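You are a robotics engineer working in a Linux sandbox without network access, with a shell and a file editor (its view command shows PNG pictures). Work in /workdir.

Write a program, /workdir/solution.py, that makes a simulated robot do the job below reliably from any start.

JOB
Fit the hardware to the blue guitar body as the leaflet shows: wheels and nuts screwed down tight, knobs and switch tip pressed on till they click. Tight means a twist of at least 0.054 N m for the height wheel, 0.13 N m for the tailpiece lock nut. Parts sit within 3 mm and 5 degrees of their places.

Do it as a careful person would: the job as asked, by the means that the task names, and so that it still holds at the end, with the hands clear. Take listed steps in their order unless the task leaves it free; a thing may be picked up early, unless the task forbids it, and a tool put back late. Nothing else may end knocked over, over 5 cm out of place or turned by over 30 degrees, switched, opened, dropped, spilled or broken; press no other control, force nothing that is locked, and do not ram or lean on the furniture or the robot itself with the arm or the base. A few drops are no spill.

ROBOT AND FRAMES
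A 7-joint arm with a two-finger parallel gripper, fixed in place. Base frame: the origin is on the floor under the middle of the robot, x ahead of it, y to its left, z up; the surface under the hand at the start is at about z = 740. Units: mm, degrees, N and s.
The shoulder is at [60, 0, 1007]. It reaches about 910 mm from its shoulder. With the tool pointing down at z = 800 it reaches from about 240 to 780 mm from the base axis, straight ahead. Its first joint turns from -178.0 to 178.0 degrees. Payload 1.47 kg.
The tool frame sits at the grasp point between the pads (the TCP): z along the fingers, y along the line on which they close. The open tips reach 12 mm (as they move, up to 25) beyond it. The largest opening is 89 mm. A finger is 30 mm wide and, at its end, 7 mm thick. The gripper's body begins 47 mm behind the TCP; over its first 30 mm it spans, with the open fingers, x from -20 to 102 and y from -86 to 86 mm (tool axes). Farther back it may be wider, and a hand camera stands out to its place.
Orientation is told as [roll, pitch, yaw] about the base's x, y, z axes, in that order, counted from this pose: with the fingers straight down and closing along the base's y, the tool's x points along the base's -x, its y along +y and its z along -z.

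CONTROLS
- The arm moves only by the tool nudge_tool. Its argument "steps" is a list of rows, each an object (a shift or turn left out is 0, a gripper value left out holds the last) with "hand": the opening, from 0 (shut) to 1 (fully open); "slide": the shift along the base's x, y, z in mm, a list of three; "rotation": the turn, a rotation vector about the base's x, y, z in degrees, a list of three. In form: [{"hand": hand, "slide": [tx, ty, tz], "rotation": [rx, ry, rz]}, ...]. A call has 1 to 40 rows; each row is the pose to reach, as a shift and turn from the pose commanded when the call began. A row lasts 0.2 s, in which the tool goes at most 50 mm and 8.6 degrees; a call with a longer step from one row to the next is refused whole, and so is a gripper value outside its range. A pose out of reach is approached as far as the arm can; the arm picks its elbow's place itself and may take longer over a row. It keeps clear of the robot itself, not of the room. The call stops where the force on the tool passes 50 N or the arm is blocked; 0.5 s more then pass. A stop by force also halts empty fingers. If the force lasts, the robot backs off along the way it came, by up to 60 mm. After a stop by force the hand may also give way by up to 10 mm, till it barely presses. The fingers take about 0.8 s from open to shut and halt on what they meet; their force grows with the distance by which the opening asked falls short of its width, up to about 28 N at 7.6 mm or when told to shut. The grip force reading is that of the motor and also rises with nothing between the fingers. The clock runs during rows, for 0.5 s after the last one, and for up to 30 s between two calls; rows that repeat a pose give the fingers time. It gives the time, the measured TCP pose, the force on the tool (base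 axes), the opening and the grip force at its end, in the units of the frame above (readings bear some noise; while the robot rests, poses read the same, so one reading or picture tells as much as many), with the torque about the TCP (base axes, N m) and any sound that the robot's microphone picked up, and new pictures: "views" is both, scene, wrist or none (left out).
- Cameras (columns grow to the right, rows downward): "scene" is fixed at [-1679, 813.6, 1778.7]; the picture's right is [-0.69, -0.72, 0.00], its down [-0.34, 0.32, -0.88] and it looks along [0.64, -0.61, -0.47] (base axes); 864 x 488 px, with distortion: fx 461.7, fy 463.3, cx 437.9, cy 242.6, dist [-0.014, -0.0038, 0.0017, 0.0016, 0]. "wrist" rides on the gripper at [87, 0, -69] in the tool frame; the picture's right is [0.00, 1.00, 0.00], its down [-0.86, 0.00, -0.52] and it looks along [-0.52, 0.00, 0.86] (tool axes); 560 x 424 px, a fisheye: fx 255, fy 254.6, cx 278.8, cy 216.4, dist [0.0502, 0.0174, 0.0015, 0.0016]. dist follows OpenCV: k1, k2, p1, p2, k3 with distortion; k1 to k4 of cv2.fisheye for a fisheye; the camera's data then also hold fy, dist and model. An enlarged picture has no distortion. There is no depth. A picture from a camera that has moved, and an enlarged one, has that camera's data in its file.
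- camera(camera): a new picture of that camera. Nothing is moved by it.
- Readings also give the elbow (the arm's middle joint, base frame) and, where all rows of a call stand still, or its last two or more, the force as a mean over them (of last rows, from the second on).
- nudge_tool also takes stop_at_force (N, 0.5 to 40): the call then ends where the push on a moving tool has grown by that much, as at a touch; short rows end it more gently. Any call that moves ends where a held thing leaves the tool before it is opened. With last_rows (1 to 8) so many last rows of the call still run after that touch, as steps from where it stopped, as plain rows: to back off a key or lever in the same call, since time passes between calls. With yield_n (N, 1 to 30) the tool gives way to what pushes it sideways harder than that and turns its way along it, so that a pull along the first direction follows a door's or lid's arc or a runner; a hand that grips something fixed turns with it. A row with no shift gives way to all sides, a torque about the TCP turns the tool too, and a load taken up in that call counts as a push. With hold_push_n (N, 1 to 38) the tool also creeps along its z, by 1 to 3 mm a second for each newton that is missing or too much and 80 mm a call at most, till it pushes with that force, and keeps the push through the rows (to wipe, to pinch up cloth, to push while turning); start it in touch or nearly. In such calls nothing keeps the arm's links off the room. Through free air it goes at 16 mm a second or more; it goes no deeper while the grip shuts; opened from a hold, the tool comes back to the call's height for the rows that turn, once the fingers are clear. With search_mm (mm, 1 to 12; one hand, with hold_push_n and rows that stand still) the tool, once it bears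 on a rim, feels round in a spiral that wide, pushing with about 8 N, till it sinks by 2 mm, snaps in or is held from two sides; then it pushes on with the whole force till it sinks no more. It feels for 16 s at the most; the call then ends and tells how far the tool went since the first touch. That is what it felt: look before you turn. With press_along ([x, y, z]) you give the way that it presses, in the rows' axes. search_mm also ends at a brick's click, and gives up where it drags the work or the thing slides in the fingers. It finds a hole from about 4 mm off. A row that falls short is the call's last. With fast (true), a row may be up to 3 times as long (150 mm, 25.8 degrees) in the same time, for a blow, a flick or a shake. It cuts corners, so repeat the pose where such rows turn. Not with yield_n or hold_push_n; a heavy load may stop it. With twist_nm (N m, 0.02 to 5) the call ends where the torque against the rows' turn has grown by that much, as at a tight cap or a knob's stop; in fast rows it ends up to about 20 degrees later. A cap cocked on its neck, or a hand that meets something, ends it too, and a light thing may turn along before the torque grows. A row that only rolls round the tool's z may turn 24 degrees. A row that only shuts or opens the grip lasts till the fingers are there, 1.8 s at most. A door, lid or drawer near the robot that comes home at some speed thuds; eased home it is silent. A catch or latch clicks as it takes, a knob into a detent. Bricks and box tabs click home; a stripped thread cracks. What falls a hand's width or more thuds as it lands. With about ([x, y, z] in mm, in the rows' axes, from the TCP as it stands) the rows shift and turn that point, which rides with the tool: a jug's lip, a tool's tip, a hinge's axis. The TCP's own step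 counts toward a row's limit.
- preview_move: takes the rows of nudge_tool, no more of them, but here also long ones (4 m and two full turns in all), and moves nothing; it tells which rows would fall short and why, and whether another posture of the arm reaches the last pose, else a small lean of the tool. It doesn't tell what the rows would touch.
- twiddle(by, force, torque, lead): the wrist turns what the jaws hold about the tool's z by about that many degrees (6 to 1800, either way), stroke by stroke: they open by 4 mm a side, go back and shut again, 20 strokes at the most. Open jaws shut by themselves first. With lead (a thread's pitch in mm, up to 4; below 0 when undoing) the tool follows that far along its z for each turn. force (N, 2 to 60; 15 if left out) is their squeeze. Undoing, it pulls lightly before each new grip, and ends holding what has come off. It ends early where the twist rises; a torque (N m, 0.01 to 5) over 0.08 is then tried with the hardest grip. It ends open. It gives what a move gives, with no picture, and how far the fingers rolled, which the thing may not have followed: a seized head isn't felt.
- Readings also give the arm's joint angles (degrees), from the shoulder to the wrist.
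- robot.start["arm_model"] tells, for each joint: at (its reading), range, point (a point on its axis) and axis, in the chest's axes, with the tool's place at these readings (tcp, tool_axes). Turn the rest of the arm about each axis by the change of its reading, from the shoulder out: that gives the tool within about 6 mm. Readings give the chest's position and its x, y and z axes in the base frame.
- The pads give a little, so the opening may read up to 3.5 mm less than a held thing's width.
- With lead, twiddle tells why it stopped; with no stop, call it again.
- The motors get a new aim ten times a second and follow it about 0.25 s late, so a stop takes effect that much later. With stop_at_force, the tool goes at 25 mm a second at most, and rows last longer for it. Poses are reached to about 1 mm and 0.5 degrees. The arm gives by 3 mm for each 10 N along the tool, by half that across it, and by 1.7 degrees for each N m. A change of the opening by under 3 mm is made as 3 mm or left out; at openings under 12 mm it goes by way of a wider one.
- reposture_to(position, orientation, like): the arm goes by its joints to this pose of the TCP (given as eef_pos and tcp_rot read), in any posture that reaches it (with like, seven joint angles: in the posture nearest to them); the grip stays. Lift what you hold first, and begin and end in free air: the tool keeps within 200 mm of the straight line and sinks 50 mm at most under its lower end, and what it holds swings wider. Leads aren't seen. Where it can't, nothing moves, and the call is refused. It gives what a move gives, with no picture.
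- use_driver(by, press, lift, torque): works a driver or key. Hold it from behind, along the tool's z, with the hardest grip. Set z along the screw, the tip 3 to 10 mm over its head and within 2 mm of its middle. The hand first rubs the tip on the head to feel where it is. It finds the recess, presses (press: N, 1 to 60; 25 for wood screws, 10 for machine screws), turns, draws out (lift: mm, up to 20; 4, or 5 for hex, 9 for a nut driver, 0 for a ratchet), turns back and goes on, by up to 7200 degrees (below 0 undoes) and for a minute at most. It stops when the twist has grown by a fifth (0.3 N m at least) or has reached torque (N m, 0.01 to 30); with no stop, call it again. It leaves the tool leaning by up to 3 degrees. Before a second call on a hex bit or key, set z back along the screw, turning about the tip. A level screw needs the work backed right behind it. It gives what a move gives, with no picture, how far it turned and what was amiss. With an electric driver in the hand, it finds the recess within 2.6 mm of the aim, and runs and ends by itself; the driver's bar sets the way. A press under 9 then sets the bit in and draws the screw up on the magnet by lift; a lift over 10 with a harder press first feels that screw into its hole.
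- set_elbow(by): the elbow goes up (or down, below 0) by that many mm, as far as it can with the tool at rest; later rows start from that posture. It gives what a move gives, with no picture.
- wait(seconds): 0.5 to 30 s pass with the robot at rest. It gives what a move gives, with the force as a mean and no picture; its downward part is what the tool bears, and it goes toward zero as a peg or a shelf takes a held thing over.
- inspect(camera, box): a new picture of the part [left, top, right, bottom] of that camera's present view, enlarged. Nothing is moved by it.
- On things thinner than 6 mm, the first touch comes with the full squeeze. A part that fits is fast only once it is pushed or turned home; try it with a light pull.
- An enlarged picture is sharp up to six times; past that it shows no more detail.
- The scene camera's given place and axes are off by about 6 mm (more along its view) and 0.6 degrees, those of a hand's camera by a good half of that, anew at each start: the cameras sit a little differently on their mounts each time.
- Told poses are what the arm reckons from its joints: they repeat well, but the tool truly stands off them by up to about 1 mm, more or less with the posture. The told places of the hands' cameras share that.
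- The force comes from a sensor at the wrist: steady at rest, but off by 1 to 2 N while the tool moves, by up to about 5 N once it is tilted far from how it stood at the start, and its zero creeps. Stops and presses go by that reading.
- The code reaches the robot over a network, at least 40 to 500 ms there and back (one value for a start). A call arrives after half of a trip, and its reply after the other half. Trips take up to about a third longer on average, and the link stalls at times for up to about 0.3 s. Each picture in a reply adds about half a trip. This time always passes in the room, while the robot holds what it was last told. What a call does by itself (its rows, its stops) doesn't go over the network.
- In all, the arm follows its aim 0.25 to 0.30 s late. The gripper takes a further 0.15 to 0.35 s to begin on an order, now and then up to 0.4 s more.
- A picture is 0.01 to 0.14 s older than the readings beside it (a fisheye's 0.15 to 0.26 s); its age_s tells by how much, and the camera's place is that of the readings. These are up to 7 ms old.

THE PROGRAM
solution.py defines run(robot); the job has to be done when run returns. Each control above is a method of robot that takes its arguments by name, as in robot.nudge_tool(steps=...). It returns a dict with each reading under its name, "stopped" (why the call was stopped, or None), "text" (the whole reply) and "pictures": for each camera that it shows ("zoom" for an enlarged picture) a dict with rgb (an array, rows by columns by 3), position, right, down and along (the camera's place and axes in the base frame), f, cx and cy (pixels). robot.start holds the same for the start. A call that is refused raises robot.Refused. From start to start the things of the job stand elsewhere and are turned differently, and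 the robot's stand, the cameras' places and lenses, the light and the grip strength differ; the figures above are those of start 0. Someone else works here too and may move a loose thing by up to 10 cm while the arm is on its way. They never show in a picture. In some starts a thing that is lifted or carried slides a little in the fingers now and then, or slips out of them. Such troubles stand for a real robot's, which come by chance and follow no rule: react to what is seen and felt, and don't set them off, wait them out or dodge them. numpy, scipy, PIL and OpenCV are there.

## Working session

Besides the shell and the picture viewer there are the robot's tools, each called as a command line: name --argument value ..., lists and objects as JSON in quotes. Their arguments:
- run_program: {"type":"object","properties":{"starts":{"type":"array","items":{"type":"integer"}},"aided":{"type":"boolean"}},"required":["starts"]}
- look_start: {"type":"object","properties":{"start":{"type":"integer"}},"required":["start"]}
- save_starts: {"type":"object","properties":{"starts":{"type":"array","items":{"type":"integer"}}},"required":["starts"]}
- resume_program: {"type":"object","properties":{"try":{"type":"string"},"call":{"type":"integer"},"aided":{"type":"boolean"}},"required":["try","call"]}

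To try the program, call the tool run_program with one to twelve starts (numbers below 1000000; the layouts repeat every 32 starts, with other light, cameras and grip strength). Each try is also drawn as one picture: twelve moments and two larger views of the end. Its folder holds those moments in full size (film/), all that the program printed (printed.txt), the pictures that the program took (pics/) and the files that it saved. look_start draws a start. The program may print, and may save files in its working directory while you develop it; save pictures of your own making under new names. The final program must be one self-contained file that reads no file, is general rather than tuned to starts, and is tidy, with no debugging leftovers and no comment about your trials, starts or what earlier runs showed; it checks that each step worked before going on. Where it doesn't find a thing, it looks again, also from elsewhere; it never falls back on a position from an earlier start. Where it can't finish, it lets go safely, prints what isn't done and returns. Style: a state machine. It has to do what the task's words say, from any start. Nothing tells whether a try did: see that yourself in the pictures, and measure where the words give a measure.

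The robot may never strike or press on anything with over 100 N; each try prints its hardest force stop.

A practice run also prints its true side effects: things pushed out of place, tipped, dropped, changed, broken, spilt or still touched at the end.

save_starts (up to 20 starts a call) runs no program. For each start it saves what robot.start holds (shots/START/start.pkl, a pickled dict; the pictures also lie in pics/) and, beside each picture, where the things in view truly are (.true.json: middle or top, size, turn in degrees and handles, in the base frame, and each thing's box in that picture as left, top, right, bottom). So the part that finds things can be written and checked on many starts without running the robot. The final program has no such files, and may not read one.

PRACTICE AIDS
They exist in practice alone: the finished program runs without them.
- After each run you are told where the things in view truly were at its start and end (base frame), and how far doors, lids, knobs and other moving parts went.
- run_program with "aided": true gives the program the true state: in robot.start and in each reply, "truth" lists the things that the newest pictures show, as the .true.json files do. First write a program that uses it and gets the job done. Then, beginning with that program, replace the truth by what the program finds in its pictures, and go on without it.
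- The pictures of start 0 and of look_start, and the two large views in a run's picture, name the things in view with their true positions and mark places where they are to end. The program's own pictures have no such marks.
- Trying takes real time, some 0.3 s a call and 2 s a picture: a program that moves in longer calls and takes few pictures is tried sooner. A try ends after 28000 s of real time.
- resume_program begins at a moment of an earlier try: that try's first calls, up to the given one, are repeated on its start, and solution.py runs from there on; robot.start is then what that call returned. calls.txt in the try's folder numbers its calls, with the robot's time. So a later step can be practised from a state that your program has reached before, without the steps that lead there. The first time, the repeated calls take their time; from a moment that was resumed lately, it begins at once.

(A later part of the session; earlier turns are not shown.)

```bash
cd /workdir; cat src/k_plan.py src/f_world.py src/g_eyes.py
```

```text
# ---------------------------------------------------------------- choosing grasps and places

STANDOFF = 32.0
TWIST = 50.0
SHOVE, TOPPLE = 30.0, 22.0
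WIDEST = FULL_OPENING - 2.5

# Where a part's waist may lie on the pads, from the middle of the finger tips.
OFFSETS = np.array([(x, 0, -depth) for x in (-17, -14, -11.5, -9, -5, 0, 5, 9, 11.5, 14, 17)
                    for depth in (-6, -2, 0.5, 2, 3, 4, 5, 6.5, 8, 11, 14)], float)
CORNERS = np.array([(x * side, 0, -depth) for side in (1, -1) for x, depth in ((13.0, 4.0), (13.4, 3.6), (13.8, 3.2))])


class Grasp(NamedTuple):
    """The tool's pose, the opening on the way in, the part's width, its pose in the shut jaws, and a pose to let it go in."""
    tool: Pose
    opening: float
    width: float
    held: Pose
    refuge: Pose


def way_in(axes):
    """The steepest way down between the jaws."""
    return unit(axes[:, 1] * axes[2, 1] - Z)


def pinches(part):
    """Ways to close the jaws on a part: their line, the part's line that comes to lie on it, the width, and a cost."""
    kind, pose = part.kind, part.pose
    if kind.round:
        across = unit(np.cross(Z, pose.axis) + 1e-6 * X)
        lines = [(turn(pose.axis, a) @ across, 2 * kind.half[0], 0) for a in range(0, 360, 15)]
        lines += [(pose.axis * way, kind.height, 25) for way in (1, -1)]
    else:
        lines = [(line * way, width, 0.1 * width + 25 * (width > 80))
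                 for line, width in zip(pose.R.T, [*2 * kind.half, kind.height]) for way in (1, -1)]
    ways = [(line, line, width, cost + 45 * abs(line[2])) for line, width, cost in lines if abs(line[2]) < 0.6 and width < WIDEST]
    for _, line, width, cost in list(ways):
        if width < 20 and (not kind.round or abs(line[2]) < 0.1 and abs(pose.axis[2]) < 0.3):
            skewed = [turn(Z, skew) @ unit(line * [1, 1, 0]) for skew in (0, 20, -20, 40, -40)]
            ways += [(jaws, line, width, 0.3 * cost + 12 + 1.2 * angle(jaws, line)) for jaws in skewed if angle(jaws, line) > 3]
    return ways


def ways_down(kind, axes, width):
    """For a part with the given axes in the tool: the directions in the tool that could point down to set it down.

    Each comes with its cost, which is least if the part then falls the way it is wanted, and with how far
    the hand reaches below the part if that is held at the middle of the finger tips.
    """
    boxes = hand_boxes(width + 6) - Z * tip_reach(width)
    foot = -axes[:, 2]
    leans = [0] if kind is SWITCH_TIP else np.unique(np.minimum(np.arange(0, 61, 6), angle(Z, foot)))
    downs = [turn(np.cross(Z, foot) + 1e-6 * Y, lean) @ Z for lean in leans]
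    downs += [] if kind.round else [turn(axes[:, 1], roll) @ foot for roll in range(-90, 91, 10)]
    downs = np.array([down for down in downs if down[2] > 0.49 and abs(down[1]) < 0.35])
    leans = np.degrees(np.arccos(downs[:, 2].clip(0, 1)))
    lowest = np.maximum(downs[:, None] * boxes[:, 0], downs[:, None] * boxes[:, 1]).sum(2)
    lowest[:, 10:] += 10
    overhang = lowest.max(1) + 0.8 - ((kind.hull - Z * kind.waist) @ axes.T @ downs.T).max(0)
    x, y, z = (downs @ axes).T
    tilt = np.degrees(np.arctan2(np.hypot(x, y) if kind.round else np.abs(x), -z))
    tipping = math.degrees(math.atan2(kind.half[0], kind.middle[2])) - (0 if kind.round else 5)
    on_side = 100 + 0.8 * np.abs(tilt - 85) + 100 * (tilt > 168 - tipping)
    cost = on_side if kind is SWITCH_TIP else np.where(tilt < tipping - (12 if kind.round else 3), tilt ** 2 / 60, on_side)
    cost += 0.2 * leans + (0 if kind.round else 80 * y ** 2 + 200 * (np.abs(y) > 0.3))
    return downs, cost, overhang


def grip_cost(kind, axes, offsets):
    """For a part with the given axes in the tool: holding it near an edge of the pads, or far from its waist, is less sure."""
    flat = not kind.round or abs(axes[1, 2]) > 0.9
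    extents = np.r_[np.minimum(0.6 * kind.half, 18) * flat, 0.33 * kind.height]
    steps = np.array(list(itertools.product(np.linspace(-1, 1, 5), repeat=3)))
    x, _, z = (offsets[:, None] + steps * extents @ axes.T).T
    bite = np.minimum(15 - np.abs(x), -z - PAD_SETBACK).max(0)
    overhang = np.maximum(np.abs(offsets[:, 0]) - 8, 0) + np.maximum(offsets[:, 2] + 5, 0)
    return np.where(bite > 1.5, 45 / np.maximum(bite - 0.8, 0.1), np.inf) + overhang + 0.1 * np.abs(offsets[:, 0])


def drop_cost(drop):
    return 2.5 * np.maximum(drop, 0) + 0.3 * np.maximum(drop, 0) ** 2


def cheapest_first(choices):
    """The choices without their leading cost, in its order."""
    return [choice[1:] for choice in sorted(choices, key=lambda choice: choice[0])]


class Planner:
    """Chooses how to take a part, and how to hold it at its place or to set it down. shunned: grasp poses tried before."""

    def __init__(self, arm, eyes, world, part, step, shunned):
        self.arm, self.eyes, self.world, self.part, self.step, self.shunned = arm, eyes, world, part, step, shunned
        self.relief = world.relief([part])
        self.reachable = {}

    def arm_fits(self, tool):
        """Whether the joints allow a pose and the way up from it, with the forearm and the wrist clear."""
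        if abs(self.arm.roll_of(tool)) > 155 or plan_distance(tool.p, self.arm.shoulder) < 200:
            return False
        key = (*np.rint(tool.p / 12), *tool.R.round(2).ravel())
        if key not in self.reachable:
            joints = self.arm.posture(tool, 15)
            self.reachable[key] = joints is not None and self.arm.posture(tool.shifted(Z * 70), 8) is not None
            if self.reachable[key]:
                points = self.arm.chain(joints)[1]
                self.reachable[key] = self.relief.clearance(np.vstack([np.linspace(points[3], points[5], 6), points[6:]]), 60) > 62
        return self.reachable[key]

    def room_for(self, tool, opening, least=0.5):
        """Whether the hand is clear at a pose and on its way there, and the arm allows it."""
        backs = np.linspace(0, STANDOFF, 5 if abs(tool.R[2, 1]) > 0.05 else 1)
        way = (tool.shifted(-way_in(tool.R) * back) for back in backs)
        return all(hand_clearance(self.relief, pose, opening) > least for pose in way) and self.arm_fits(tool)

    def grasp(self, part, axes, line, width, offset):
        """The grasp with the part's waist at an offset from the middle of the finger tips, if there is room for it."""
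        waist, least = part.pose @ (Z * part.kind.waist), 0.0 if part.kind is SWITCH_TIP else 0.5
        tool = Pose(waist - axes @ (offset + self.eyes.grip_offset + Z * tip_reach(width)), axes)
        pinched = part.pose.turned(swing(line, axes[:, 1]), waist)
        if hand_clearance(self.relief, tool, width) < least:
            return None
        if angle(line, axes[:, 1]) > 3 and self.relief.clearance(pinched @ part.kind.edges.point) < -4:
            return None
        x, y, _ = (tool.local(part.pose @ part.kind.edges.point) - self.eyes.grip_offset).T
        needed = 2 * np.abs(y[np.abs(x) < 24]).max(initial=width / 2)
        for opening in (min(needed + spare, FULL_OPENING) for spare in (9, 5)):
            if needed < WIDEST and self.room_for(tool, opening, least):
                return Grasp(tool, opening, width, tool.inverse() @ pinched, tool)
        return None

    def approaches(self, part, pitches):
        """Tool axes for each way of taking a part, with the part's line and width and a cost."""
        for jaws, line, width, cost in pinches(part):
            for pitch in pitches:
                fingers = turn(jaws, pitch) @ unit(jaws * jaws[2] - Z)
                axes = np.column_stack([np.cross(jaws, fingers), jaws, fingers])
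                probe = Pose(part.centre - 20 * fingers, axes)
                if np.linalg.norm(probe.p - 247 * fingers - self.arm.shoulder) < 735:
                    failed = sum(np.linalg.norm(turn_vector(axes @ R.T)) < 25 for R in (tool.R for tool in self.shunned))
                    yield axes, line, width, cost + 0.3 * abs(pitch) + 0.06 * abs(self.arm.roll_of(probe)) + 40 * failed

    def direct_grasp(self, part):
        """A grasp with which a part can go straight to its place, or None. The switch tip is taken lying, at a slant."""
        kind, choices = part.kind, []
        for axes, line, width, cost in self.approaches(part, (0, 55, -55, 60, -60, 50, -50)):
            lean = angle(axes[:, 2], -part.pose.axis)
            if angle(line, axes[:, 1]) > 0.5 or width > FULL_OPENING - 9:
                continue
            if lean < 0.5 and part.pose.axis[2] > 0.999:
                choices += [(cost + 30 * up + 9 * abs(x), axes, line, width, np.array([x, 0, kind.tips + up - kind.waist]))
                            for up in (0, 0.7, 1.5, 2.9) for x in (0, 5, -5, 9, -9)]
            elif lean < 42 and kind is SWITCH_TIP and abs(line[2]) < 0.1:
                choices += [(cost + abs(lean - 35) + 10 * offset[2], axes, line, width, offset) for offset in CORNERS]
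        for choice in cheapest_first(choices):
            grasp = self.grasp(part, *choice)
            if grasp and self.hold_at(grasp):
                return grasp
        return None

    def hold_at(self, grasp):
        """The part's pose in the body's frame when caught at its place, turned so that the hand has room; or None."""
        step, choices = self.step, []
        for yaw in range(0, 360, 15 if step.kind.round else 180):
            place = Pose((*step.at, step.caught), turn(Z, yaw))
            tool = self.world.body @ place @ grasp.held.inverse()
            choices.append((abs(self.arm.roll_of(tool)) + 0.3 * np.linalg.norm(turn_vector(tool.R @ grasp.tool.R.T)), place, tool))
        for place, tool in cheapest_first(choices):
            sweep = (0, -TWIST / 2, TWIST / 2) if step.kind.round else (0,)
            if all(self.room_for(tool.turned(turn(Z, a), self.world.body @ place.p), grasp.width + 1, -0.5) for a in sweep):
                return place
        return None

    def staging_grasp(self):
        """A grasp with which the part can be set down nearer to upright and within easy reach, or None."""
        part, choices, stageable = self.part, [], {}
        floor = self.relief.at(ball(part.centre, 25)).min()
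        for axes, line, width, cost in self.approaches(part, range(-60, 61, 10)):
            held = axes.T @ swing(line, axes[:, 1]) @ part.pose.R
            downs, down_cost, overhang = ways_down(part.kind, held, width)
            costs = (down_cost[:, None] + drop_cost(overhang[:, None] - downs @ OFFSETS.T)).min(0) + grip_cost(part.kind, held, OFFSETS)
            lowest = (part.pose @ (Z * part.kind.waist))[2] - OFFSETS @ axes[2] - np.abs(axes[2, :2]) @ (16, width / 2 + 2)
            choices += [(cost + costs[i], axes, line, width, OFFSETS[i]) for i in np.flatnonzero((costs < np.inf) & (lowest > floor))]
        for choice in cheapest_first(choices):
            grasp = stageable.get(choice[0].tobytes(), True) and self.grasp(part, *choice)
            refuge = grasp and self.staging_pose(grasp)
            if refuge:
                return grasp._replace(refuge=refuge)
            if grasp:
                stageable[choice[0].tobytes()] = False
        return None

    def staging_pose(self, grasp):
        """The tool's pose in which to let the held part go over a free place of the board, or None."""
        kind = self.part.kind
        waist = grasp.held @ (Z * kind.waist)
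        downs, cost, overhang = ways_down(kind, grasp.held.R, grasp.width)
        drop = overhang - downs @ (waist - Z * tip_reach(grasp.width))
        for i in np.argsort(cost + drop_cost(drop))[:2]:
            height = self.world.board.p[2] + max(drop[i], 0) + ((grasp.held @ kind.hull - waist) @ downs[i]).max()
            for spot in self.free_spots:
                tools = [Pose(np.array([*spot[:2], height]) - R @ waist, R)
                         for R in (turn(Z, yaw) @ swing(downs[i], -Z) for yaw in range(0, 360, 20))]
                for tool in sorted(tools, key=lambda tool: abs(self.arm.roll_of(tool))):
                    if self.room_for(tool, grasp.width + 6) and (kind is not SWITCH_TIP or self.takes_tip(tool @ grasp.held)):
                        return tool
        return None

    def takes_tip(self, pose):
        """Whether the switch tip could be taken to its place if it lay about so."""
        lying = Pose([*pose.p[:2], self.world.board.p[2] + TIP_LYING_HEIGHT], swing(pose.axis, pose.axis * [1, 1, 0]) @ pose.R)
        return all(self.direct_grasp(Part(SWITCH_TIP, lying.turned(turn(Z, a), lying.p))) for a in (-12, 12))

    def free_spots(self):
        """A few roomy places on the board within easy reach, the best first."""
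        board, relief = self.world.board, self.relief
        u, v = np.arange(-450, 451, 5.0), np.arange(-175, 176, 5.0)
        points = board @ level(np.dstack(np.meshgrid(u, v)).reshape(-1, 2))
        free = (np.abs(relief.at(points, 3) - board.p[2]) < 0.5).reshape(len(v), len(u))
        free[[0, -1]] = free[:, [0, -1]] = False
        cells = np.rint((board.local(self.world.clutter)[:, :2] - [u[0], v[0]]) / 5).astype(int)
        free[np.clip(cells[:, 1], 0, len(v) - 1), np.clip(cells[:, 0], 0, len(u) - 1)] = False
        room = 5 * cv2.distanceTransform(free.astype(np.uint8), cv2.DIST_L2, 5).ravel() - self.part.kind.radius
        reach = plan_distance(points, self.arm.shoulder)
        by_body = relief.at(points, 60) > self.world.body.p[2] - 1
        cost = 0.03 * plan_distance(points, self.part.centre) - np.minimum(room, 45) + 15 * by_body
        cost += 0.2 * np.maximum(np.abs(reach - 480) - 100, 0) + sum(10 * (plan_distance(points, tool.p) < 60) for tool in self.shunned)
        cost[(room < 3) | (reach < 290) | (reach > 680)] = np.inf
        spots = []
        while len(spots) < 8 and np.isfinite(cost.min()):
            spots.append(points[cost.argmin()])
            cost[plan_distance(points, spots[-1]) < 60] = np.inf
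        return spots

    def shove(self):
        """For a part that lies too near something: a push with one pad of the open hand against its end, or None."""
        part, choices = self.part, []
        long_way = unit((part.pose.axis if part.kind.round else part.pose.R[:, 1]) * [1, 1, 0] + 1e-6 * X)
        hull = part.pose @ part.kind.hull
        for along, side in ((long_way * end, side) for end in (1, -1) for side in (1, -1)):
            crowded = (self.relief.at(hull + turn(Z, 90 * side) @ along * 14, 2) - hull[:, 2].min()).clip(0).mean()
            for slant, aside, lean, roll in itertools.product((70, 45, 30, 20), (0, 6, 11), (0, 15, 30), (90, -90)):
                way = turn(Z, slant * side) @ along
                touch = hull[hull @ way < (hull @ way).min() + 0.1].mean(0)
                axes = turn(way, lean * np.sign(np.cross(Z, way) @ (touch - self.arm.shoulder))) @ hand_axes(bearing(way) + roll)
                pad = np.array([*touch[:2], hull[:, 2].min() + 2.5 + 16 * abs(axes[2, 0])]) - 3 * way + turn(Z, 90 * side) @ way * aside
                tool = Pose(pad + way * FULL_OPENING / 2 - axes[:, 2] * tip_reach(FULL_OPENING), axes)
                choices.append((100 * crowded - slant + aside + 2 * lean + 0.05 * abs(self.arm.roll_of(tool)), tool, way * SHOVE))
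        return self.first_free(cheapest_first(choices)[:len(choices) // 2], FULL_OPENING)

    def topple(self):
        """For the tailpiece on its narrow side: a push with the fingers' sides against its top that lays it flat, or None."""
        part, choices = self.part, []
        if part.kind is not TAILPIECE or max(abs(part.pose.axis[2]), abs(part.pose.R[2, 1])) > 0.2:
            return None
        hull = part.pose @ part.kind.hull
        for way, roll in itertools.product((unit(part.pose.axis * [1, 1, 0]) * side for side in (1, -1)), (0, 180)):
            landing = self.relief.at(np.vstack([hull + way * ahead for ahead in (10, 20, 30)]), 3)
            if np.abs(landing - self.world.board.p[2]).max() < 0.5:
                tips = np.array([*part.centre[:2], hull[:, 2].max() - 6.5]) - way * (part.kind.middle[2] + 21)
                tool = Pose(tips + Z * tip_reach(20), hand_axes(bearing(way) + roll))
                choices.append((abs(self.arm.roll_of(tool)), tool, (way + 0.3 * Z) * TOPPLE))
        return self.first_free(cheapest_first(choices), 20)

    def first_free(self, pushes, opening):
        """The first push (the tool's pose, and its shift from there) for which the hand has room, with the opening; or None."""
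        everything = self.world.relief()
        for tool, shift in pushes:
            free = all(self.room_for(tool.shifted(shift * share), opening) for share in (0, 0.5, 1))
            if free and hand_clearance(everything, tool, opening) > 0.5:
                return tool, shift, opening
        return None
# ---------------------------------------------------------------- what stands where

MAP_LOW, MAP_SIZE = np.array([-700.0, -400.0]), (1400, 1000)
LEAFLET_HALF, LEAFLET_RISE, LEAFLET_RUN, LEAFLET_DEPTH = 210.0, 265.0, 150.0, 195.0


class Part:
    """A part where it was last seen, or is thought to be.

    fresh: seen from close by and not touched since; fitted: put at its place; fast: screwed tight or clicked home.
    """

    def __init__(self, kind, pose, fresh=False):
        self.kind, self.pose, self.fresh, self.fitted, self.fast = kind, pose, fresh, False, False

    def hides(self, points, eye):
        way = points[:, None] + unit(eye - points)[:, None] * np.arange(1, 70, 1.5)[:, None]
        return (self.kind.distance(self.pose.local(way)) < 0.7).any(1)

    @property
    def centre(self):
        return self.pose @ self.kind.middle


class Relief:
    """The height of everything, on a millimetre grid that lies along the work board."""

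    def __init__(self, board, heights):
        self.board, self.heights, self.grown = board, heights, {0: heights}

    def cells(self, points):
        return self.board.local(points)[..., :2] - MAP_LOW

    def at(self, points, margin=0):
        """The greatest height within a margin of each point; with a margin below zero, the least."""
        if margin not in self.grown:
            disc = cv2.getStructuringElement(cv2.MORPH_ELLIPSE if abs(margin) < 5 else cv2.MORPH_RECT, (2 * abs(margin) + 1,) * 2)
            self.grown[margin] = (cv2.dilate if margin > 0 else cv2.erode)(self.heights, disc)
        cell = np.clip(np.rint(self.cells(points)).astype(int), 0, np.subtract(MAP_SIZE, 1))
        return self.grown[margin][cell[..., 1], cell[..., 0]]

    def clearance(self, points, margin=0):
        return (points[..., 2] - self.at(points, margin)).min(-1)

    def fill(self, outline, height):
        cv2.fillPoly(self.heights, [np.rint(self.cells(outline) * 16).astype(np.int32)], float(height), shift=4)

    def add(self, solid, pose):
        """Raises the relief to a solid's upper side."""
        hull = pose @ solid.hull()
        planes = ConvexHull(np.column_stack([self.cells(hull), hull[:, 2]])).equations
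        low = np.clip(np.floor(self.cells(hull).min(0)).astype(int), 0, MAP_SIZE)
        high = np.clip(np.ceil(self.cells(hull).max(0)).astype(int) + 1, 0, MAP_SIZE)
        patch = self.heights[low[1]:high[1], low[0]:high[0]]
        if patch.size:
            inside = np.zeros(patch.shape, np.uint8)
            cv2.fillConvexPoly(inside, cv2.convexHull(np.rint((self.cells(hull) - low) * 16).astype(np.int32)), 1, shift=4)
            roofs = np.unique(planes[planes[:, 2] > 0.15].round(4), axis=0)
            cells = np.dstack(np.meshgrid(np.arange(low[0], high[0]), np.arange(low[1], high[1])))
            top = (-(cells @ roofs[:, :2].T + roofs[:, 3]) / roofs[:, 2]).min(-1)
            np.maximum(patch, np.where(inside > 0, top, 0), out=patch, casting="unsafe")

    def hides(self, points, eye):
        """Which points have something between them and an eye."""
        rays = unit(eye - points)
        way = points[:, None] + rays[:, None] * np.r_[2:20:1.5, 20:100:4][:, None]
        return (way[..., 2] < self.at(way) - 1.0).any(1)


def level(outline, z=0.0):
    return np.column_stack([outline, np.full(len(outline), z)])


def rectangle(half, at=(0, 0), z=0.0):
    return level(np.array([(1, 1), (-1, 1), (-1, -1), (1, -1)]) * half + at, z)


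class World:
    """The body and the work board (top faces), the leaflet (front edge) and the parts, as last seen."""

    def __init__(self, body):
        self.body = body
        self.board = body @ Pose((1, 0, -BODY_HEIGHT))
        self.leaflet = None
        self.parts = []
        self.clutter = np.zeros((0, 3))

    @property
    def bench(self):
        return self.board.p[2] - BOARD_HEIGHT

    def parts_on_stands(self):
        """The parts that wait on the board's stands when the job begins."""
        return [Part(kind, self.board @ Pose((*at, STAND_HEIGHT))) for at, kind, _ in STANDS if kind]

    def missing(self, kinds):
        """Those of the kinds of which fewer parts are known than the job needs."""
        return [kind for kind in kinds if sum(part.kind is kind for part in self.parts) < sum(step.kind is kind for step in STEPS)]

    def add(self, part):
        """Takes in a part that has been seen, in place of any loose one that was thought to lie within it."""
        self.parts = [other for other in self.parts if other.fitted or part.kind.distance(part.pose.local(other.centre)) > 0] + [part]

    def move_body(self, body):
        for part in self.parts:
            if part.fitted:
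                part.pose = body @ self.body.inverse() @ part.pose
        self.body = body

    def ground(self):
        """The relief of the broad surfaces alone."""
        return self.relief(self.parts, pins=False)

    def relief(self, without=(), pins=True):
        """Everything but the given parts, with or without the body's fittings and the board's stands."""
        relief = Relief(self.board, np.full(MAP_SIZE[::-1], self.bench, np.float32))
        relief.fill(self.board @ rectangle(np.subtract(BOARD_HALF, 0.5)), self.board.p[2])
        relief.fill(self.body @ level(BODY_OUTLINE), self.body.p[2])
        for at in (NECK_CAVITY, BRIDGE_CAVITY):
            relief.fill(self.body @ rectangle(np.subtract(CAVITY_HALF, 0.5), at), self.body.p[2] - CAVITY_DEPTH)
        if self.leaflet is not None:
            for rise in np.arange(0, LEAFLET_RISE + 1, 5.0):
                front = max(rise - 5, 0) * LEAFLET_RUN / LEAFLET_RISE
                half = (LEAFLET_HALF + 3, (LEAFLET_DEPTH - front) / 2)
                relief.fill(self.leaflet @ rectangle(half, (0, front + half[1])), self.bench + rise)
        fixtures = [(self.body, at, solids) for at, solids in FITTINGS] + [(self.board, at, solids) for at, _, solids in STANDS]
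        for frame, at, solids in fixtures if pins else ():
            for solid in solids:
                relief.add(solid, frame @ Pose((*at, 0)))
        for part in self.parts:
            if part not in without:
                for solid in part.kind.solids:
                    relief.add(solid, part.pose)
        return relief


def behind(*things):
    """Tells which points a view does not show, as the hand or one of the things (reliefs, parts) is in the way."""
    def hidden(points, view):
        return np.any([view.behind_hand(points), *(thing.hides(points, view.camera.p) for thing in things)], 0)
    return hidden


def hand_clearance(relief, tool, opening, margin=1):
    """How far the finger ends stay above things, and the rest of the hand (with more room round it)."""
    ends, rest = hand_points(round(opening))
    return min(relief.clearance(tool @ ends, margin), relief.clearance(tool @ rest, 8) - 4)


# ---------------------------------------------------------------- looking


class Eyes:
    """The hand's camera: where to put it, and its pictures."""

    def __init__(self, robot, arm):
        self.robot, self.arm = robot, arm
        picture = robot.start["pictures"]["wrist"]
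        self.lens = {key: picture[key] for key in ("f", "fy", "cx", "cy", "dist")}
        self.size = np.array(picture["rgb"].shape[1::-1])
        self.seat = arm.tool.inverse() @ Pose(picture["position"], np.array([picture[k] for k in ("right", "down", "along")]).T)
        self.mount = Pose()
        self.grip_offset = np.zeros(3)

    def fisheye(self, local):
        """Pixels in the plain picture of points in the camera's axes."""
        off = np.hypot(local[..., 0], local[..., 1])[..., None] + 1e-9
        theta = np.arctan2(off, local[..., 2:])
        bent = theta * (1 + sum(k * theta ** (2 * i + 2) for i, k in enumerate(self.lens["dist"])))
        return local[..., :2] / off * bent * [self.lens["f"], self.lens["fy"]] + [self.lens["cx"], self.lens["cy"]]

    def in_sight(self, tool, points, opening):
        """The share of points that the camera sees past the hand."""
        local = tool.local(points)
        pixels = self.fisheye(self.seat.local(local))
        inside = (pixels > 12).all(1) & (pixels < self.size - 12).all(1) & (np.linalg.norm(pixels - self.size / 2, axis=1) < 230)
        return (inside & ~behind_hand(local, self.seat.p, opening)).mean()

    def stance(self, relief, eye, points, opening=FULL_OPENING):
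        """A tool pose with the camera at eye and the points in sight, or None."""
        outward = np.cross(heading(self.arm.azimuth(eye)), Z)
        now = self.arm.roll_of(self.arm.tool)
        choices = []
        for lean in (0, 15, 30, 45):
            for roll in [now, *range(-150, 151, 15)]:
                R = hand_axes(self.arm.azimuth(eye) - roll, outward * lean)
                tool = Pose(eye - R @ self.seat.p, R)
                seen = self.in_sight(tool, points, opening)
                choices.append((abs(roll - now) + 0.3 * abs(roll) + 5 * lean + 1500 * (1 - seen), seen, tool))
        for _, seen, tool in sorted(choices, key=lambda choice: choice[0]):
            near = np.linalg.norm((tool.p - self.arm.shoulder)[:2]) < 195
            if seen > 0.6 and not near and hand_clearance(relief, tool, opening, 8) > 12 and self.arm.posture(tool, 12) is not None:
                return tool
        return None

    def shoot(self, points):
        """An enlarged picture round some points, from where the hand is."""
        pixels = self.fisheye((self.arm.tool @ self.seat @ self.mount).local(points))
        middle, half = (pixels.max(0) + pixels.min(0)) / 2, max(np.ptp(pixels, axis=0).max() / 2, 40)
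        low = np.clip(middle - half, 0, self.size - 40)
        box = np.r_[low, np.clip(middle + half, low + 40, self.size)]
        picture = self.robot.inspect(camera="wrist", box=[int(b) for b in box])["pictures"]["zoom"]
        return View(picture, self.seat, self.mount, self.arm.opening)


def ball(centre, radius):
    return centre + radius * np.vstack([np.eye(3), -np.eye(3), [np.zeros(3)]])


def travel(arm, relief, goal, opening=None, load=None, room=14.0):
    """Goes up, across and down to a pose, no higher than the way needs. load: points of a held thing, in tool axes."""
    if np.abs(arm.joints[[2, 4]]).max() > 110:
        arm.untangle()
    widths = {round(arm.opening), round(arm.opening if opening is None else opening)}

    def lack(pose):
        clear = min(hand_clearance(relief, pose, width, 8) for width in widths)
        if load is not None:
            clear = min(clear, relief.clearance(pose @ load, 8))
        return max(room - clear, 0)

    count = int(np.linalg.norm(goal.p - arm.tool.p) / 12 + abs(arm.roll_of(goal) - arm.roll_of(arm.tool)) / 8) + 2
    way = [arm.between(arm.aim, goal, i / count) for i in range(count + 1)]
    for pose in way[1:-1]:
        out = (pose.p - arm.shoulder) * [1, 1, 0]
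        pose.p += unit(out) * max(215 - np.linalg.norm(out), 0)
    lifts = np.array([lack(pose) for pose in way])
    heights = np.array([pose.p[2] for pose in way]) + lifts
    heights = np.minimum(np.maximum.accumulate(heights), np.maximum.accumulate(heights[::-1])[::-1])
    heights = np.maximum.reduce([heights, np.r_[heights[0], heights[:-1]], np.r_[heights[1:], heights[-1]]])
    way = [Pose([*pose.p[:2], z], pose.R) for pose, z in zip(way, heights)]
    if opening is not None and lifts[0] > 0:
        arm.move(way[0])
    arm.move(*way[:-1:3], way[-1], goal, opening=opening)
    arm.raise_elbow()
```

```bash
cd /workdir; cat src/m_fit.py src/z_run.py
```

```text
# ---------------------------------------------------------------- the job, as a state machine

ATTEMPTS = 16
HOVER_HEIGHT = 32.0
POKES = [(0, 0), (1.1, 0), (-1.1, 0), (0.5, 1), (-0.5, -1), (-0.5, 1), (0.5, -1), (2.2, 0), (-2.2, 0)]


class State(enum.Enum):
    FIND_BODY = enum.auto()
    TRUE_CAMERA = enum.auto()
    SURVEY = enum.auto()
    NEXT_STEP = enum.auto()
    LOCATE = enum.auto()
    SEARCH = enum.auto()
    PLAN = enum.auto()
    SHOVE = enum.auto()
    PICK = enum.auto()
    RESTAGE = enum.auto()
    HOVER = enum.auto()
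    INSERT = enum.auto()
    SCREW = enum.auto()
    PRESS = enum.auto()
    CHECK = enum.auto()
    INSPECT = enum.auto()
    RECOVER = enum.auto()
    GIVE_UP = enum.auto()
    DONE = enum.auto()


class Fitter:
    """Each state has a method of its name, which does that state's work and gives the next state."""

    def __init__(self, robot):
        self.robot, self.arm = robot, Arm(robot)
        self.eyes = Eyes(robot, self.arm)
        self.scout = Scout(robot, self.arm, self.eyes)
        self.placed, self.attempts = {}, collections.Counter()
        self.step = self.part = self.grasp = self.push = self.place = self.failed = self.last_seen = self.doubted = None
        self.shunned, self.direct, self.holding, self.clicks, self.misses = [], False, False, 0, 0
        self.unchecked = [step for step in STEPS if step.kind in (BRIDGE, PICKUP_RING, SWITCH_RING)]

    def run(self, state=State.FIND_BODY):
        while state is not State.DONE:
            log(self, state)  # DEV
            try:
                state = getattr(self, state.name.lower())()
            except (Trouble, self.robot.Refused) as trouble:
                print(f"Trouble in {state.name}: {trouble}")
                self.attempts[self.step] += 1
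                self.failed = self.failed if state is State.RECOVER else state
                spent = self.attempts[self.step] > ATTEMPTS
                state = State.DONE if state is State.GIVE_UP else State.GIVE_UP if spent else State.RECOVER
        for step in STEPS:
            if step not in self.placed:
                print(f"Not done: the {step.kind.name} at {step.at} on the body")

    # ------------------------------------------------------------ helpers

    @property
    def world(self):
        return self.scout.world

    def planner(self):
        return Planner(self.arm, self.eyes, self.world, self.part, self.step, self.shunned)

    def loose(self, kind):
        return [part for part in self.world.parts if part.kind is kind and not part.fitted]

    def jaws_full(self):
        """Whether the jaws are as wide as the part; a thin one may sit between the finger ends, just beyond the pads."""
        return self.grasp.width - (7 if self.part.kind is SWITCH_RING else 4) < self.arm.opening < self.grasp.width + 2.5

    def foot_height(self):
        """The height of the held part's foot over the body."""
        return self.world.body.local((self.arm.tool @ self.grasp.held).p)[2]

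    def tool_for(self, height, aside=(0, 0), twist=0.0):
        """The tool's pose with the held part at a height over its place, shifted along the jaws' width and their line."""
        place = self.world.body @ Pose((*self.place.p[:2], height), turn(Z, twist) @ self.place.R)
        tool = place @ self.grasp.held.inverse()
        line = unit(tool.R[:, 1] * [1, 1, 0])
        return tool.shifted(aside[0] * np.cross(Z, line) + aside[1] * line)

    def carry(self, tool):
        travel(self.arm, self.world.relief([self.part]), tool, load=self.grasp.held @ self.part.kind.hull)
        if not self.jaws_full():
            raise Trouble(f"the {self.part.kind.name} has left the jaws")

    def let_go(self, spare):
        """Opens the jaws by some millimetres and draws the hand back."""
        arm = self.arm
        self.part.pose, self.part.fresh, self.holding = arm.tool @ self.grasp.held, False, False
        arm.grip(min(self.grasp.width + spare, FULL_OPENING))
        self.draw_back()

    def draw_back(self):
        if self.arm.feel(-way_in(self.arm.tool.R) * STANDOFF, 12, 2.5):
            raise Trouble(f"the hand did not come away freely ({self.arm.stopped})")

    def descend(self, tool, force):
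        """Goes straight to a pose, slowly at the end. Tells how far short of it a touch has left the tool."""
        arm, way = self.arm, way_in(tool.R)
        if (tool.p - arm.aim.p) @ way < 4 or not arm.feel(tool.p - 3 * way - arm.aim.p, force, 1.5):
            arm.feel(tool.p - arm.aim.p, force, 0.5)
        return (tool.p - arm.tool.p) @ way

    def beneath(self):
        """The humbucker that the present part is to go round, if it is a pickup ring."""
        return next((part for step, part in self.placed.items() if self.step.kind is PICKUP_RING and step.at == self.step.at), None)

    # ------------------------------------------------------------ getting to know the bench

    def find_body(self):
        self.scout.find_body()
        return State.TRUE_CAMERA

    def true_camera(self):
        self.scout.true_camera()
        return State.SURVEY

    def survey(self):
        self.world.parts = self.world.parts_on_stands()
        for zones in (NEAR_ZONES, FAR_ZONES):
            if self.scout.search(zones, False, {step.kind for step in STEPS}):
                break
        return State.NEXT_STEP

    def next_step(self):
        todo = [step for step in STEPS if step not in self.placed]
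        if not todo:
            return State.INSPECT
        self.step, self.part, self.shunned, self.misses = todo[0], None, [], 0
        return State.LOCATE

    def locate(self):
        choices = self.loose(self.step.kind)
        if self.part not in choices:
            self.part = max(choices, key=lambda part: part.pose.axis[2], default=None)
        if self.part is not None and not self.part.fresh:
            self.last_seen = self.part.centre
            self.part = self.scout.locate(self.part)
        return State.PLAN if self.part else State.SEARCH

    def search(self):
        """Looks for a missing part where it was last seen, then on its stand, then everywhere."""
        world, kind = self.world, self.step.kind
        if self.last_seen is not None:
            self.scout.search([tuple(world.board.local(self.last_seen)[:2])], True, [kind])
        self.scout.look_at_stands(kind)
        if world.missing([kind]):
            self.scout.search(NEAR_ZONES + FAR_ZONES, True, [kind])
        if not self.loose(kind):
            self.attempts[self.step] += ATTEMPTS // 3
            raise Trouble(f"no {kind.name} is to be seen")
        return State.LOCATE

    # ------------------------------------------------------------ taking a part

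    def plan(self):
        """Chooses to take the part to its place, else to set it down in a better way, else to push it. Misses rule out the first ways."""
        self.attempts[self.step] += 1
        if self.attempts[self.step] > ATTEMPTS:
            return State.GIVE_UP
        rest = self.rest_of_step()
        if rest:
            return rest
        planner = self.planner()
        misses = 0 if self.part.kind is SWITCH_RING else self.misses % 5
        self.misses += 1
        self.grasp = planner.direct_grasp(self.part) if misses < 2 else None
        self.direct = self.grasp is not None
        self.push = planner.topple() if misses < 2 else None
        if not self.grasp and not self.push and misses < 4:
            self.grasp = planner.staging_grasp()
        if self.grasp:
            return State.PICK
        self.push = self.push or planner.shove()
        if not self.push:
            raise Trouble(f"there is no room to take the {self.part.kind.name}")
        return State.SHOVE

    def shove(self):
        """Pushes a part over, or away from what keeps the fingers from it."""
        tool, shift, opening = self.push
        travel(self.arm, self.world.relief(), tool.shifted(-way_in(tool.R) * STANDOFF), opening)
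        if self.descend(tool, 3) < 2:
            self.arm.feel(shift, 5, 1.5)
            self.arm.feel(-unit(shift) * 2, 5)
            self.part.pose = self.part.pose.shifted(0.6 * (self.arm.tool.p - tool.p) * [1, 1, 0])
        self.draw_back()
        self.part.fresh = False
        return State.LOCATE

    def pick(self):
        arm, part, grasp, kind = self.arm, self.part, self.grasp, self.part.kind
        self.shunned.append(grasp.tool)
        travel(arm, self.world.relief(), grasp.tool.shifted(-way_in(grasp.tool.R) * STANDOFF), grasp.opening)
        if self.has_moved(self.eyes.shoot(ball(part.centre, kind.radius + 10))):
            self.shunned.pop()
            self.misses -= 1
            part.fresh = False
            return State.LOCATE
        to_ground = 2.5 * (hand_clearance(self.world.ground(), grasp.tool, grasp.opening, 0) < 1.2 and kind in (SWITCH_TIP, SWITCH_RING))
        if self.descend(grasp.tool.shifted(-Z * to_ground), 2.5) > 1.8 + to_ground:
            raise Trouble(f"the fingers met something on their way to the {kind.name}")
        note("ground", hand_clearance(self.world.ground(), arm.tool, arm.opening, 0), arm.stopped is not None) if to_ground else None  # DEV
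        before = arm.tool  # DEV
        arm.grip(0)
        held = arm.tool.inverse() @ grasp.tool @ grasp.held
        self.grasp = grasp._replace(held=held.shifted(Y * (grasp.held @ (Z * kind.waist) - held @ (Z * kind.waist))))
        note("gripped", arm.opening, "of", grasp.width, "F", arm.force, "lean", angle(grasp.tool.axis, -Z), "moved", arm.tool.p - before.p)  # DEV
        if not self.jaws_full():
            raise Trouble(f"the jaws shut to {arm.opening:.1f} mm, not to the width of the {kind.name}")
        self.holding, self.clicks = True, arm.clicks
        self.draw_back()
        self.misses = 0
        return State.HOVER if self.direct else State.RESTAGE

    def has_moved(self, view):
        """Whether a view shows that the part is no longer where the grasp was planned for it."""
        part = self.part
        hidden = behind(self.world.relief([part], pins=False))
        seen, share = follow(part.kind.edges, part.pose, view, 6, (2, 2, 0.05, 0.05, 0.05, 2), hidden)
        length = match(part.kind, part.pose, [view], hidden)[1]
        note("before grasp", seen.p - part.pose.p, share, length)  # DEV
        confirmed = self.doubted is not None and np.linalg.norm(self.doubted - part.centre) < 1.5
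        self.doubted = part.centre
        return not confirmed and length > 2 * part.kind.radius and (share < 0.35 or np.linalg.norm(seen.p - part.pose.p) > 1.5)

    def restage(self):
        """Sets the held part down on a free place of the board, to take it again in a better way."""
        kind = self.part.kind
        tool = self.direct and self.planner().staging_pose(self.grasp) or self.grasp.refuge
        self.carry(tool.shifted(-way_in(tool.R) * STANDOFF))
        short = self.descend(tool.shifted(way_in(tool.R) * 0.7), 2.5)
        note("set down short", short, "lean", angle(tool.axis, -Z), "T", angle((tool @ self.grasp.held).axis, Z), self.world.board.local(tool.p))  # DEV
        self.let_go(9)
        pose = self.part.pose
        if pose.axis[2] > 0.6:
            pose = pose.turned(swing(pose.axis, Z), self.part.centre)
        self.part.pose = pose.shifted(Z * (self.world.board.p[2] - (pose @ kind.hull)[:, 2].min()))
        return State.LOCATE

    # ------------------------------------------------------------ fitting it

    def hover(self):
        """Holds the part over its place, and sees just where the two are. A slanting hand needs two views for that."""
        kind = self.part.kind
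        for afresh in (False, True):
            if afresh:
                self.scout.follow_body()
            self.place = self.planner().hold_at(self.grasp)
            if self.place is None:
                return State.RESTAGE
            spot = self.world.body @ (*self.step.at, 0)
            top = self.world.relief([self.part]).at(spot, 5) - spot[2]
            height, views = max(HOVER_HEIGHT, top + 8 + kind.half[0] * kind.round), []
            place = ball(spot + Z * top / 2, kind.radius + 12)
            if abs(self.grasp.held.axis[2]) < 0.95:
                self.carry(self.tool_for(height + 75))
                views.append(self.eyes.shoot(place))
            self.carry(self.tool_for(height))
            views.append(self.eyes.shoot(np.vstack([ball(self.arm.tool @ self.grasp.held @ kind.middle, kind.radius + 6), place])))
            if not self.sight_part(views[-1]) and self.attempts[self.step] < 4 and kind is not SWITCH_RING:
                return State.RESTAGE
            if self.sight_place(views) or afresh:
                return State.INSERT

    def sight_part(self, view):
        """Corrects the pose of the part in the jaws. Tells whether that is well known now.

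        To an upright hand's camera, a part that sits higher looks like one that sits farther away: each gets its share.
        """
        kind, held = self.part.kind, self.grasp.held
        expected, line = view.tool @ held, unit(view.tool.R[:, 1] * [1, 1, 0])
        axes, slanting = np.column_stack([np.cross(line, Z), line, Z]), abs(held.axis[2]) < 0.95
        slack = (*((0.05, 1.5, 1.5) if slanting else (1.5, 1.5, 0.05)), 0.3, 0.3, 0.01 if kind.round else 1)
        seen, share = follow(kind.edges, expected, view, 5, slack, behind(), axes)
        off = axes.T @ (seen.p - expected.p)
        dev_in_hand(self, view, expected, seen, share, axes)  # DEV
        if share < 0.35:
            return False
        shift = axes @ (off if slanting else (0.35 * off[0], off[1], 0.5 * off[0]))
        self.grasp = self.grasp._replace(held=view.tool.inverse() @ Pose(expected.p + shift, expected.R if kind.round else seen.R))
        return np.linalg.norm(off) < 2.8

    def sight_place(self, views):
        """Corrects the body's pose by what shows round the place. Tells whether that was about as expected."""
        world, under, kind = self.world, self.beneath(), self.part.kind
        frame = world.body @ Pose((*self.step.at, 0))
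        if under:
            edges = under.kind.edges.placed(frame.inverse() @ under.pose)
            hidden = behind(world.relief([self.part, under], pins=False))
        else:
            edges = EXACT_EDGES.placed(frame.inverse() @ world.body)
            edges = Edges(edges.rows[plan_distance(edges.point, np.zeros(3)) < kind.radius + 12])
            hidden = behind(world.relief([self.part], pins=False), Part(kind, views[-1].tool @ self.grasp.held))
        seen, share = follow(edges, frame, views[0], 4, (1, 1, 0.01, 0.01, 0.01, 0.2), hidden)
        if len(views) > 1:
            seen = fit_pose(edges, seen, views, (1.2, 0.8, 0.5, 0.5), (1, 1, 1, 0.01, 0.01, 0.01), hidden)
        note("place", views[0].tool.R.T @ (seen.p - frame.p), share, agreement(edges, seen, views, hidden)[1])  # DEV
        good = share > 0.4 and plan_distance(seen.p, frame.p) < 2.5
        if good:
            world.move_body(seen.shifted(Z * (frame.p - seen.p)) @ frame.inverse() @ world.body)
        if under:
            lying = world.body.inverse() @ under.pose
            self.place = Pose(lying.p, turn(Z, wrap(2 * bearing(lying.R[:, 0])) / 2) @ self.place.R)
        return good

    def poke(self, aside, height):
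        """Lowers the part from a height, twisting it if it is round and meets a rim. Tells how low its foot came."""
        arm, step = self.arm, self.step
        twist = TWIST if step.kind.round else 0
        if arm.aim.p[2] < self.tool_for(height).p[2]:
            arm.move(Pose([*arm.aim.p[:2], self.tool_for(height).p[2]], arm.aim.R), stride=3)
        start = self.tool_for(height, aside, -twist / 2)
        arm.move(Pose([*start.p[:2], arm.aim.p[2]], start.R))
        note("poke", aside, "off", (hand_axes(yaw_and_lean(arm.tool.R)[0]).T @ ((arm.tool @ self.grasp.held).p - self.world.body @ self.place.p))[:2], end="")  # DEV
        self.descend(self.tool_for(step.caught - 0.8, aside, -twist / 2), 3)
        note("touch", self.foot_height(), arm.force, end="")  # DEV
        for way in (1, -1):
            before = self.foot_height()
            if before < step.caught:
                break
            arm.feel(-Z * min(3, before - step.caught + 2), 8, 0.4, way * twist, (arm.tool @ self.grasp.held).p)
            note("push", self.foot_height(), arm.force, end="")  # DEV
            if self.foot_height() > before - 0.5:
                break
        note("")  # DEV
        return self.foot_height()

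    def insert(self):
        """Gets the part onto its pin or into its rim, and lowers it as far as the hand has room."""
        arm, step = self.arm, self.step
        heights, free_force = [], arm.force[2]
        for aside in POKES:
            heights.append(self.poke(aside, max(heights, default=step.clear) + 2))
            if heights[-1] < step.caught or not self.jaws_full():
                break
        else:
            if min(heights) > np.median(heights) - 1 or self.poke(POKES[np.argmin(heights)], max(heights) + 2) > min(heights) + 0.6:
                raise Trouble(f"the {step.kind.name} does not go onto its place")
        if not self.jaws_full():
            raise Trouble(f"the {step.kind.name} has left the jaws")
        relief, spare = self.world.relief([self.part]), 4.5
        drops = np.arange(0, self.foot_height() - step.home + 1, 0.5)
        clear = [hand_clearance(relief, arm.aim.shifted(-Z * drop), self.grasp.width + spare) > 0.3 for drop in drops]
        room = drops[np.logical_and.accumulate(clear)].max(initial=0)
        if room > 0.5:
            self.descend(arm.aim.shifted(-Z * room), float(np.clip(5 + free_force - arm.force[2], 2, 5)))
        note("lowered", self.foot_height(), "room", room, arm.force)  # DEV
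        if step.snug and self.foot_height() < step.snug - 2:
            raise Trouble(f"the {step.kind.name} has gone down beside its pin")
        self.part.fitted, axes = True, (arm.tool @ self.grasp.held).R
        if step.lead:
            self.holding = False
        else:
            self.let_go(spare)
        self.part.pose = Pose(self.world.body @ (*self.place.p[:2], step.snug or step.home), axes)
        return State.SCREW if step.lead else State.PRESS if step.clicks else State.CHECK

    def screw(self):
        """Turns the part down its thread, and pulls it till it holds against more than its torque."""
        arm, step, body, part, kind = self.arm, self.step, self.world.body, self.part, self.part.kind
        width, axes = 2 * kind.half[0], hand_axes(arm.azimuth(part.centre))
        height = max(body.local(part.pose.p)[2], step.home)

        def at(foot):
            return Pose(body @ (*step.at, foot + kind.tips + tip_reach(width)) - axes @ self.eyes.grip_offset, axes)

        arm.grip(width + 8)
        if np.linalg.norm(arm.tool.p - at(height).p) > 5:
            travel(arm, self.world.relief(), at(height + STANDOFF))
            if self.descend(at(height), 3) > 2:
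                raise Trouble(f"the fingers met something on their way to the {kind.name}")
        arm.move(at(height))
        for _ in range(7):
            turns = np.clip((height - step.home) / step.lead + 0.5, 1, 3)
            lead = np.clip((height - step.home) / turns, 0.02, step.lead)
            rolled = arm.twiddle(by=float(360 * turns), lead=float(lead), force=15, torque=step.torque + 0.03)
            note("twiddle", turns, height, arm.stopped, rolled, arm.joints[6])  # DEV
            if arm.opening < width:
                raise Trouble(f"the {kind.name} is not between the jaws")
            height = max(height - lead * rolled / 360, step.home)
            part.pose, at_end = body @ Pose((*step.at, height)), arm.stopped or height < step.home + 0.1
            arm.move(at(height))
            dev_yaw(self) if at_end else None  # DEV
            part.fast = bool(at_end) and arm.pull_tight() > step.torque + 0.015
            dev_yaw(self) if at_end else None  # DEV
            if part.fast:
                self.draw_back()
                return State.CHECK
        raise Trouble(f"the {kind.name} does not come tight")

    def press(self):
        """Presses the part home from above with the finger tips, harder each time till it clicks."""
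        arm, step, part, relief = self.arm, self.step, self.part, self.world.relief([self.part])
        foot = self.world.body.local(part.pose.p)[2]
        opening = 0 if step.kind is SWITCH_TIP else 6
        top = self.world.body @ (*step.at, foot + step.kind.height + tip_reach(opening))
        tools = [Pose(top - R @ self.eyes.grip_offset, R) for R in map(hand_axes, range(0, 360, 30))]
        tool = min(tools, key=lambda tool: abs(arm.roll_of(tool)) + 1000 * (hand_clearance(relief, tool, opening) < 5))
        travel(arm, self.world.relief(), tool.shifted(Z * 15), opening)
        is_there = self.descend(tool.shifted(Z * (step.home - foot - 4)), 2.5) > 2
        note("press touch", self.world.body.local(arm.tool.p)[2] - tip_reach(opening) - step.kind.height)  # DEV
        for force in (20, 29, 38) if is_there else ():
            arm.feel(-Z * (force / 3 + 8), force, 0.5)
            note("press", force, self.world.body.local(arm.tool.p)[2] - tip_reach(opening) - step.kind.height, arm.force, arm.clicks - self.clicks)  # DEV
            arm.move(tool.shifted(Z), stride=3)
            part.fast = arm.clicks > self.clicks
            if part.fast:
                part.pose = Pose(self.world.body @ (*step.at, step.home), part.pose.R)
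                break
        self.draw_back()
        return State.CHECK

    def rest_of_step(self):
        """The state that carries the step on if the part, as it has been seen, is on its place; or else None."""
        step, part, body = self.step, self.part, self.world.body
        off = body.local(part.pose.p) - (*step.at, step.home)
        askew = 0 if part.kind.round else abs(wrap(2 * bearing(body.R.T @ part.pose.R[:, 0])) / 2)
        caught = off[2] < (step.caught - step.home + 0.5 if step.snug else 2.2)
        note("seat", off, angle(part.pose.axis, Z), askew) if np.linalg.norm(off) < 30 else None  # DEV
        part.fitted = np.hypot(*off[:2]) < 2.4 and max(angle(part.pose.axis, Z), askew) < 4 and caught
        if not part.fitted:
            return None
        if step.snug and not (part.fast and off[2] < 2.2):
            return State.SCREW if step.lead else State.PRESS
        self.placed[step] = part
        return State.NEXT_STEP

    def check(self):
        """Looks whether the part sits at its place; if it does not seem to, the body may have moved.

        A part that has clicked or come tight counts as fitted unless it is seen to stand too high.
        """
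        world, part, kind = self.world, self.part, self.part.kind
        self.attempts[self.step] += 1
        if self.attempts[self.step] > ATTEMPTS:
            return State.GIVE_UP
        self.placed.pop(self.step, None)
        self.arm.grip(FULL_OPENING)
        for afresh in (False, True):
            if afresh:
                self.scout.follow_body()
            views = self.scout.views_round(part.centre, kind.radius + 13, [part])
            hidden, expected = behind(world.relief([part], pins=False)), part.pose
            fits = [fit_pose(kind.edges, expected.shifted(Z * up), views, (2, 2, 1.2, 1.2, 0.7, 0.5, 0.5), (2, 2, 2, 3, 3, 3), hidden)
                    for up in (0, 3, 6)]
            share, part.pose = max(((match(kind, fit, views, hidden)[0], fit) for fit in fits), key=lambda fit: fit[0])
            note("check", share, len(views), end="")  # DEV
            OVER.append((len(SHOTS) - 1, kind.name, part.pose.p, part.pose.R))  # DEV
            rest = share > 0.42 and self.rest_of_step()
            if rest:
                return rest
            part.pose, part.fitted = expected, True
        if part.fast:
            self.placed[self.step] = part
            return State.NEXT_STEP
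        print(f"The {kind.name} does not sit at its place")
        part.fitted = part.fresh = False
        return State.LOCATE

    def inspect(self):
        """At the end, checks once more each part that nothing holds down."""
        if not self.unchecked:
            return State.DONE
        self.step = self.unchecked.pop(0)
        self.part, self.shunned, self.misses = self.placed[self.step], [], 0
        return State.CHECK

    # ------------------------------------------------------------ when something has gone wrong

    def free_hand(self):
        """Takes the hand away from whatever it is near. What does not come along freely is let go where it is."""
        arm, part = self.arm, self.part
        if self.holding and (self.failed is State.PICK or not self.jaws_full()):
            pose, self.holding = arm.tool @ self.grasp.held, False
            part.pose = pose.shifted(Z * (self.world.ground().at(pose.p) - (pose @ part.kind.hull)[:, 2].min()))
        if self.failed in (State.PICK, State.SCREW):
            arm.grip(self.grasp.opening if self.failed is State.PICK else 2 * part.kind.half[0] + 8)
        if self.world is None or hand_clearance(self.world.relief(), arm.tool, arm.opening, 8) < 0.7 * STANDOFF:
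            try:
                self.draw_back()
            except Trouble:
                if not self.holding:
                    raise
                self.let_go(6)
        arm.untangle()

    def recover(self):
        """Picks the work up again from what the hand holds once it is free."""
        part = self.part
        self.free_hand()
        if self.failed in (State.FIND_BODY, State.TRUE_CAMERA):
            return State.FIND_BODY
        if self.failed is State.SURVEY:
            return State.SURVEY
        if self.holding:
            part.fitted = False
            return State.HOVER if part.kind is SWITCH_RING else State.RESTAGE
        if part is not None:
            part.fresh = False
        return State.CHECK if part is not None and part.fitted else State.LOCATE

    def give_up(self):
        """Sets down what the hand holds, on a free place or else right below it, and takes the hand away."""
        arm = self.arm
        for _ in range(3):
            with contextlib.suppress(Trouble, self.robot.Refused):
                self.free_hand()
                if self.holding:
                    self.restage()
                break
        if self.holding and self.descend(Pose([*arm.aim.p[:2], self.world.bench], arm.aim.R), 3) > 2:
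            self.let_go(9)
        return State.DONE
def run(robot):
    Fitter(robot).run()
```

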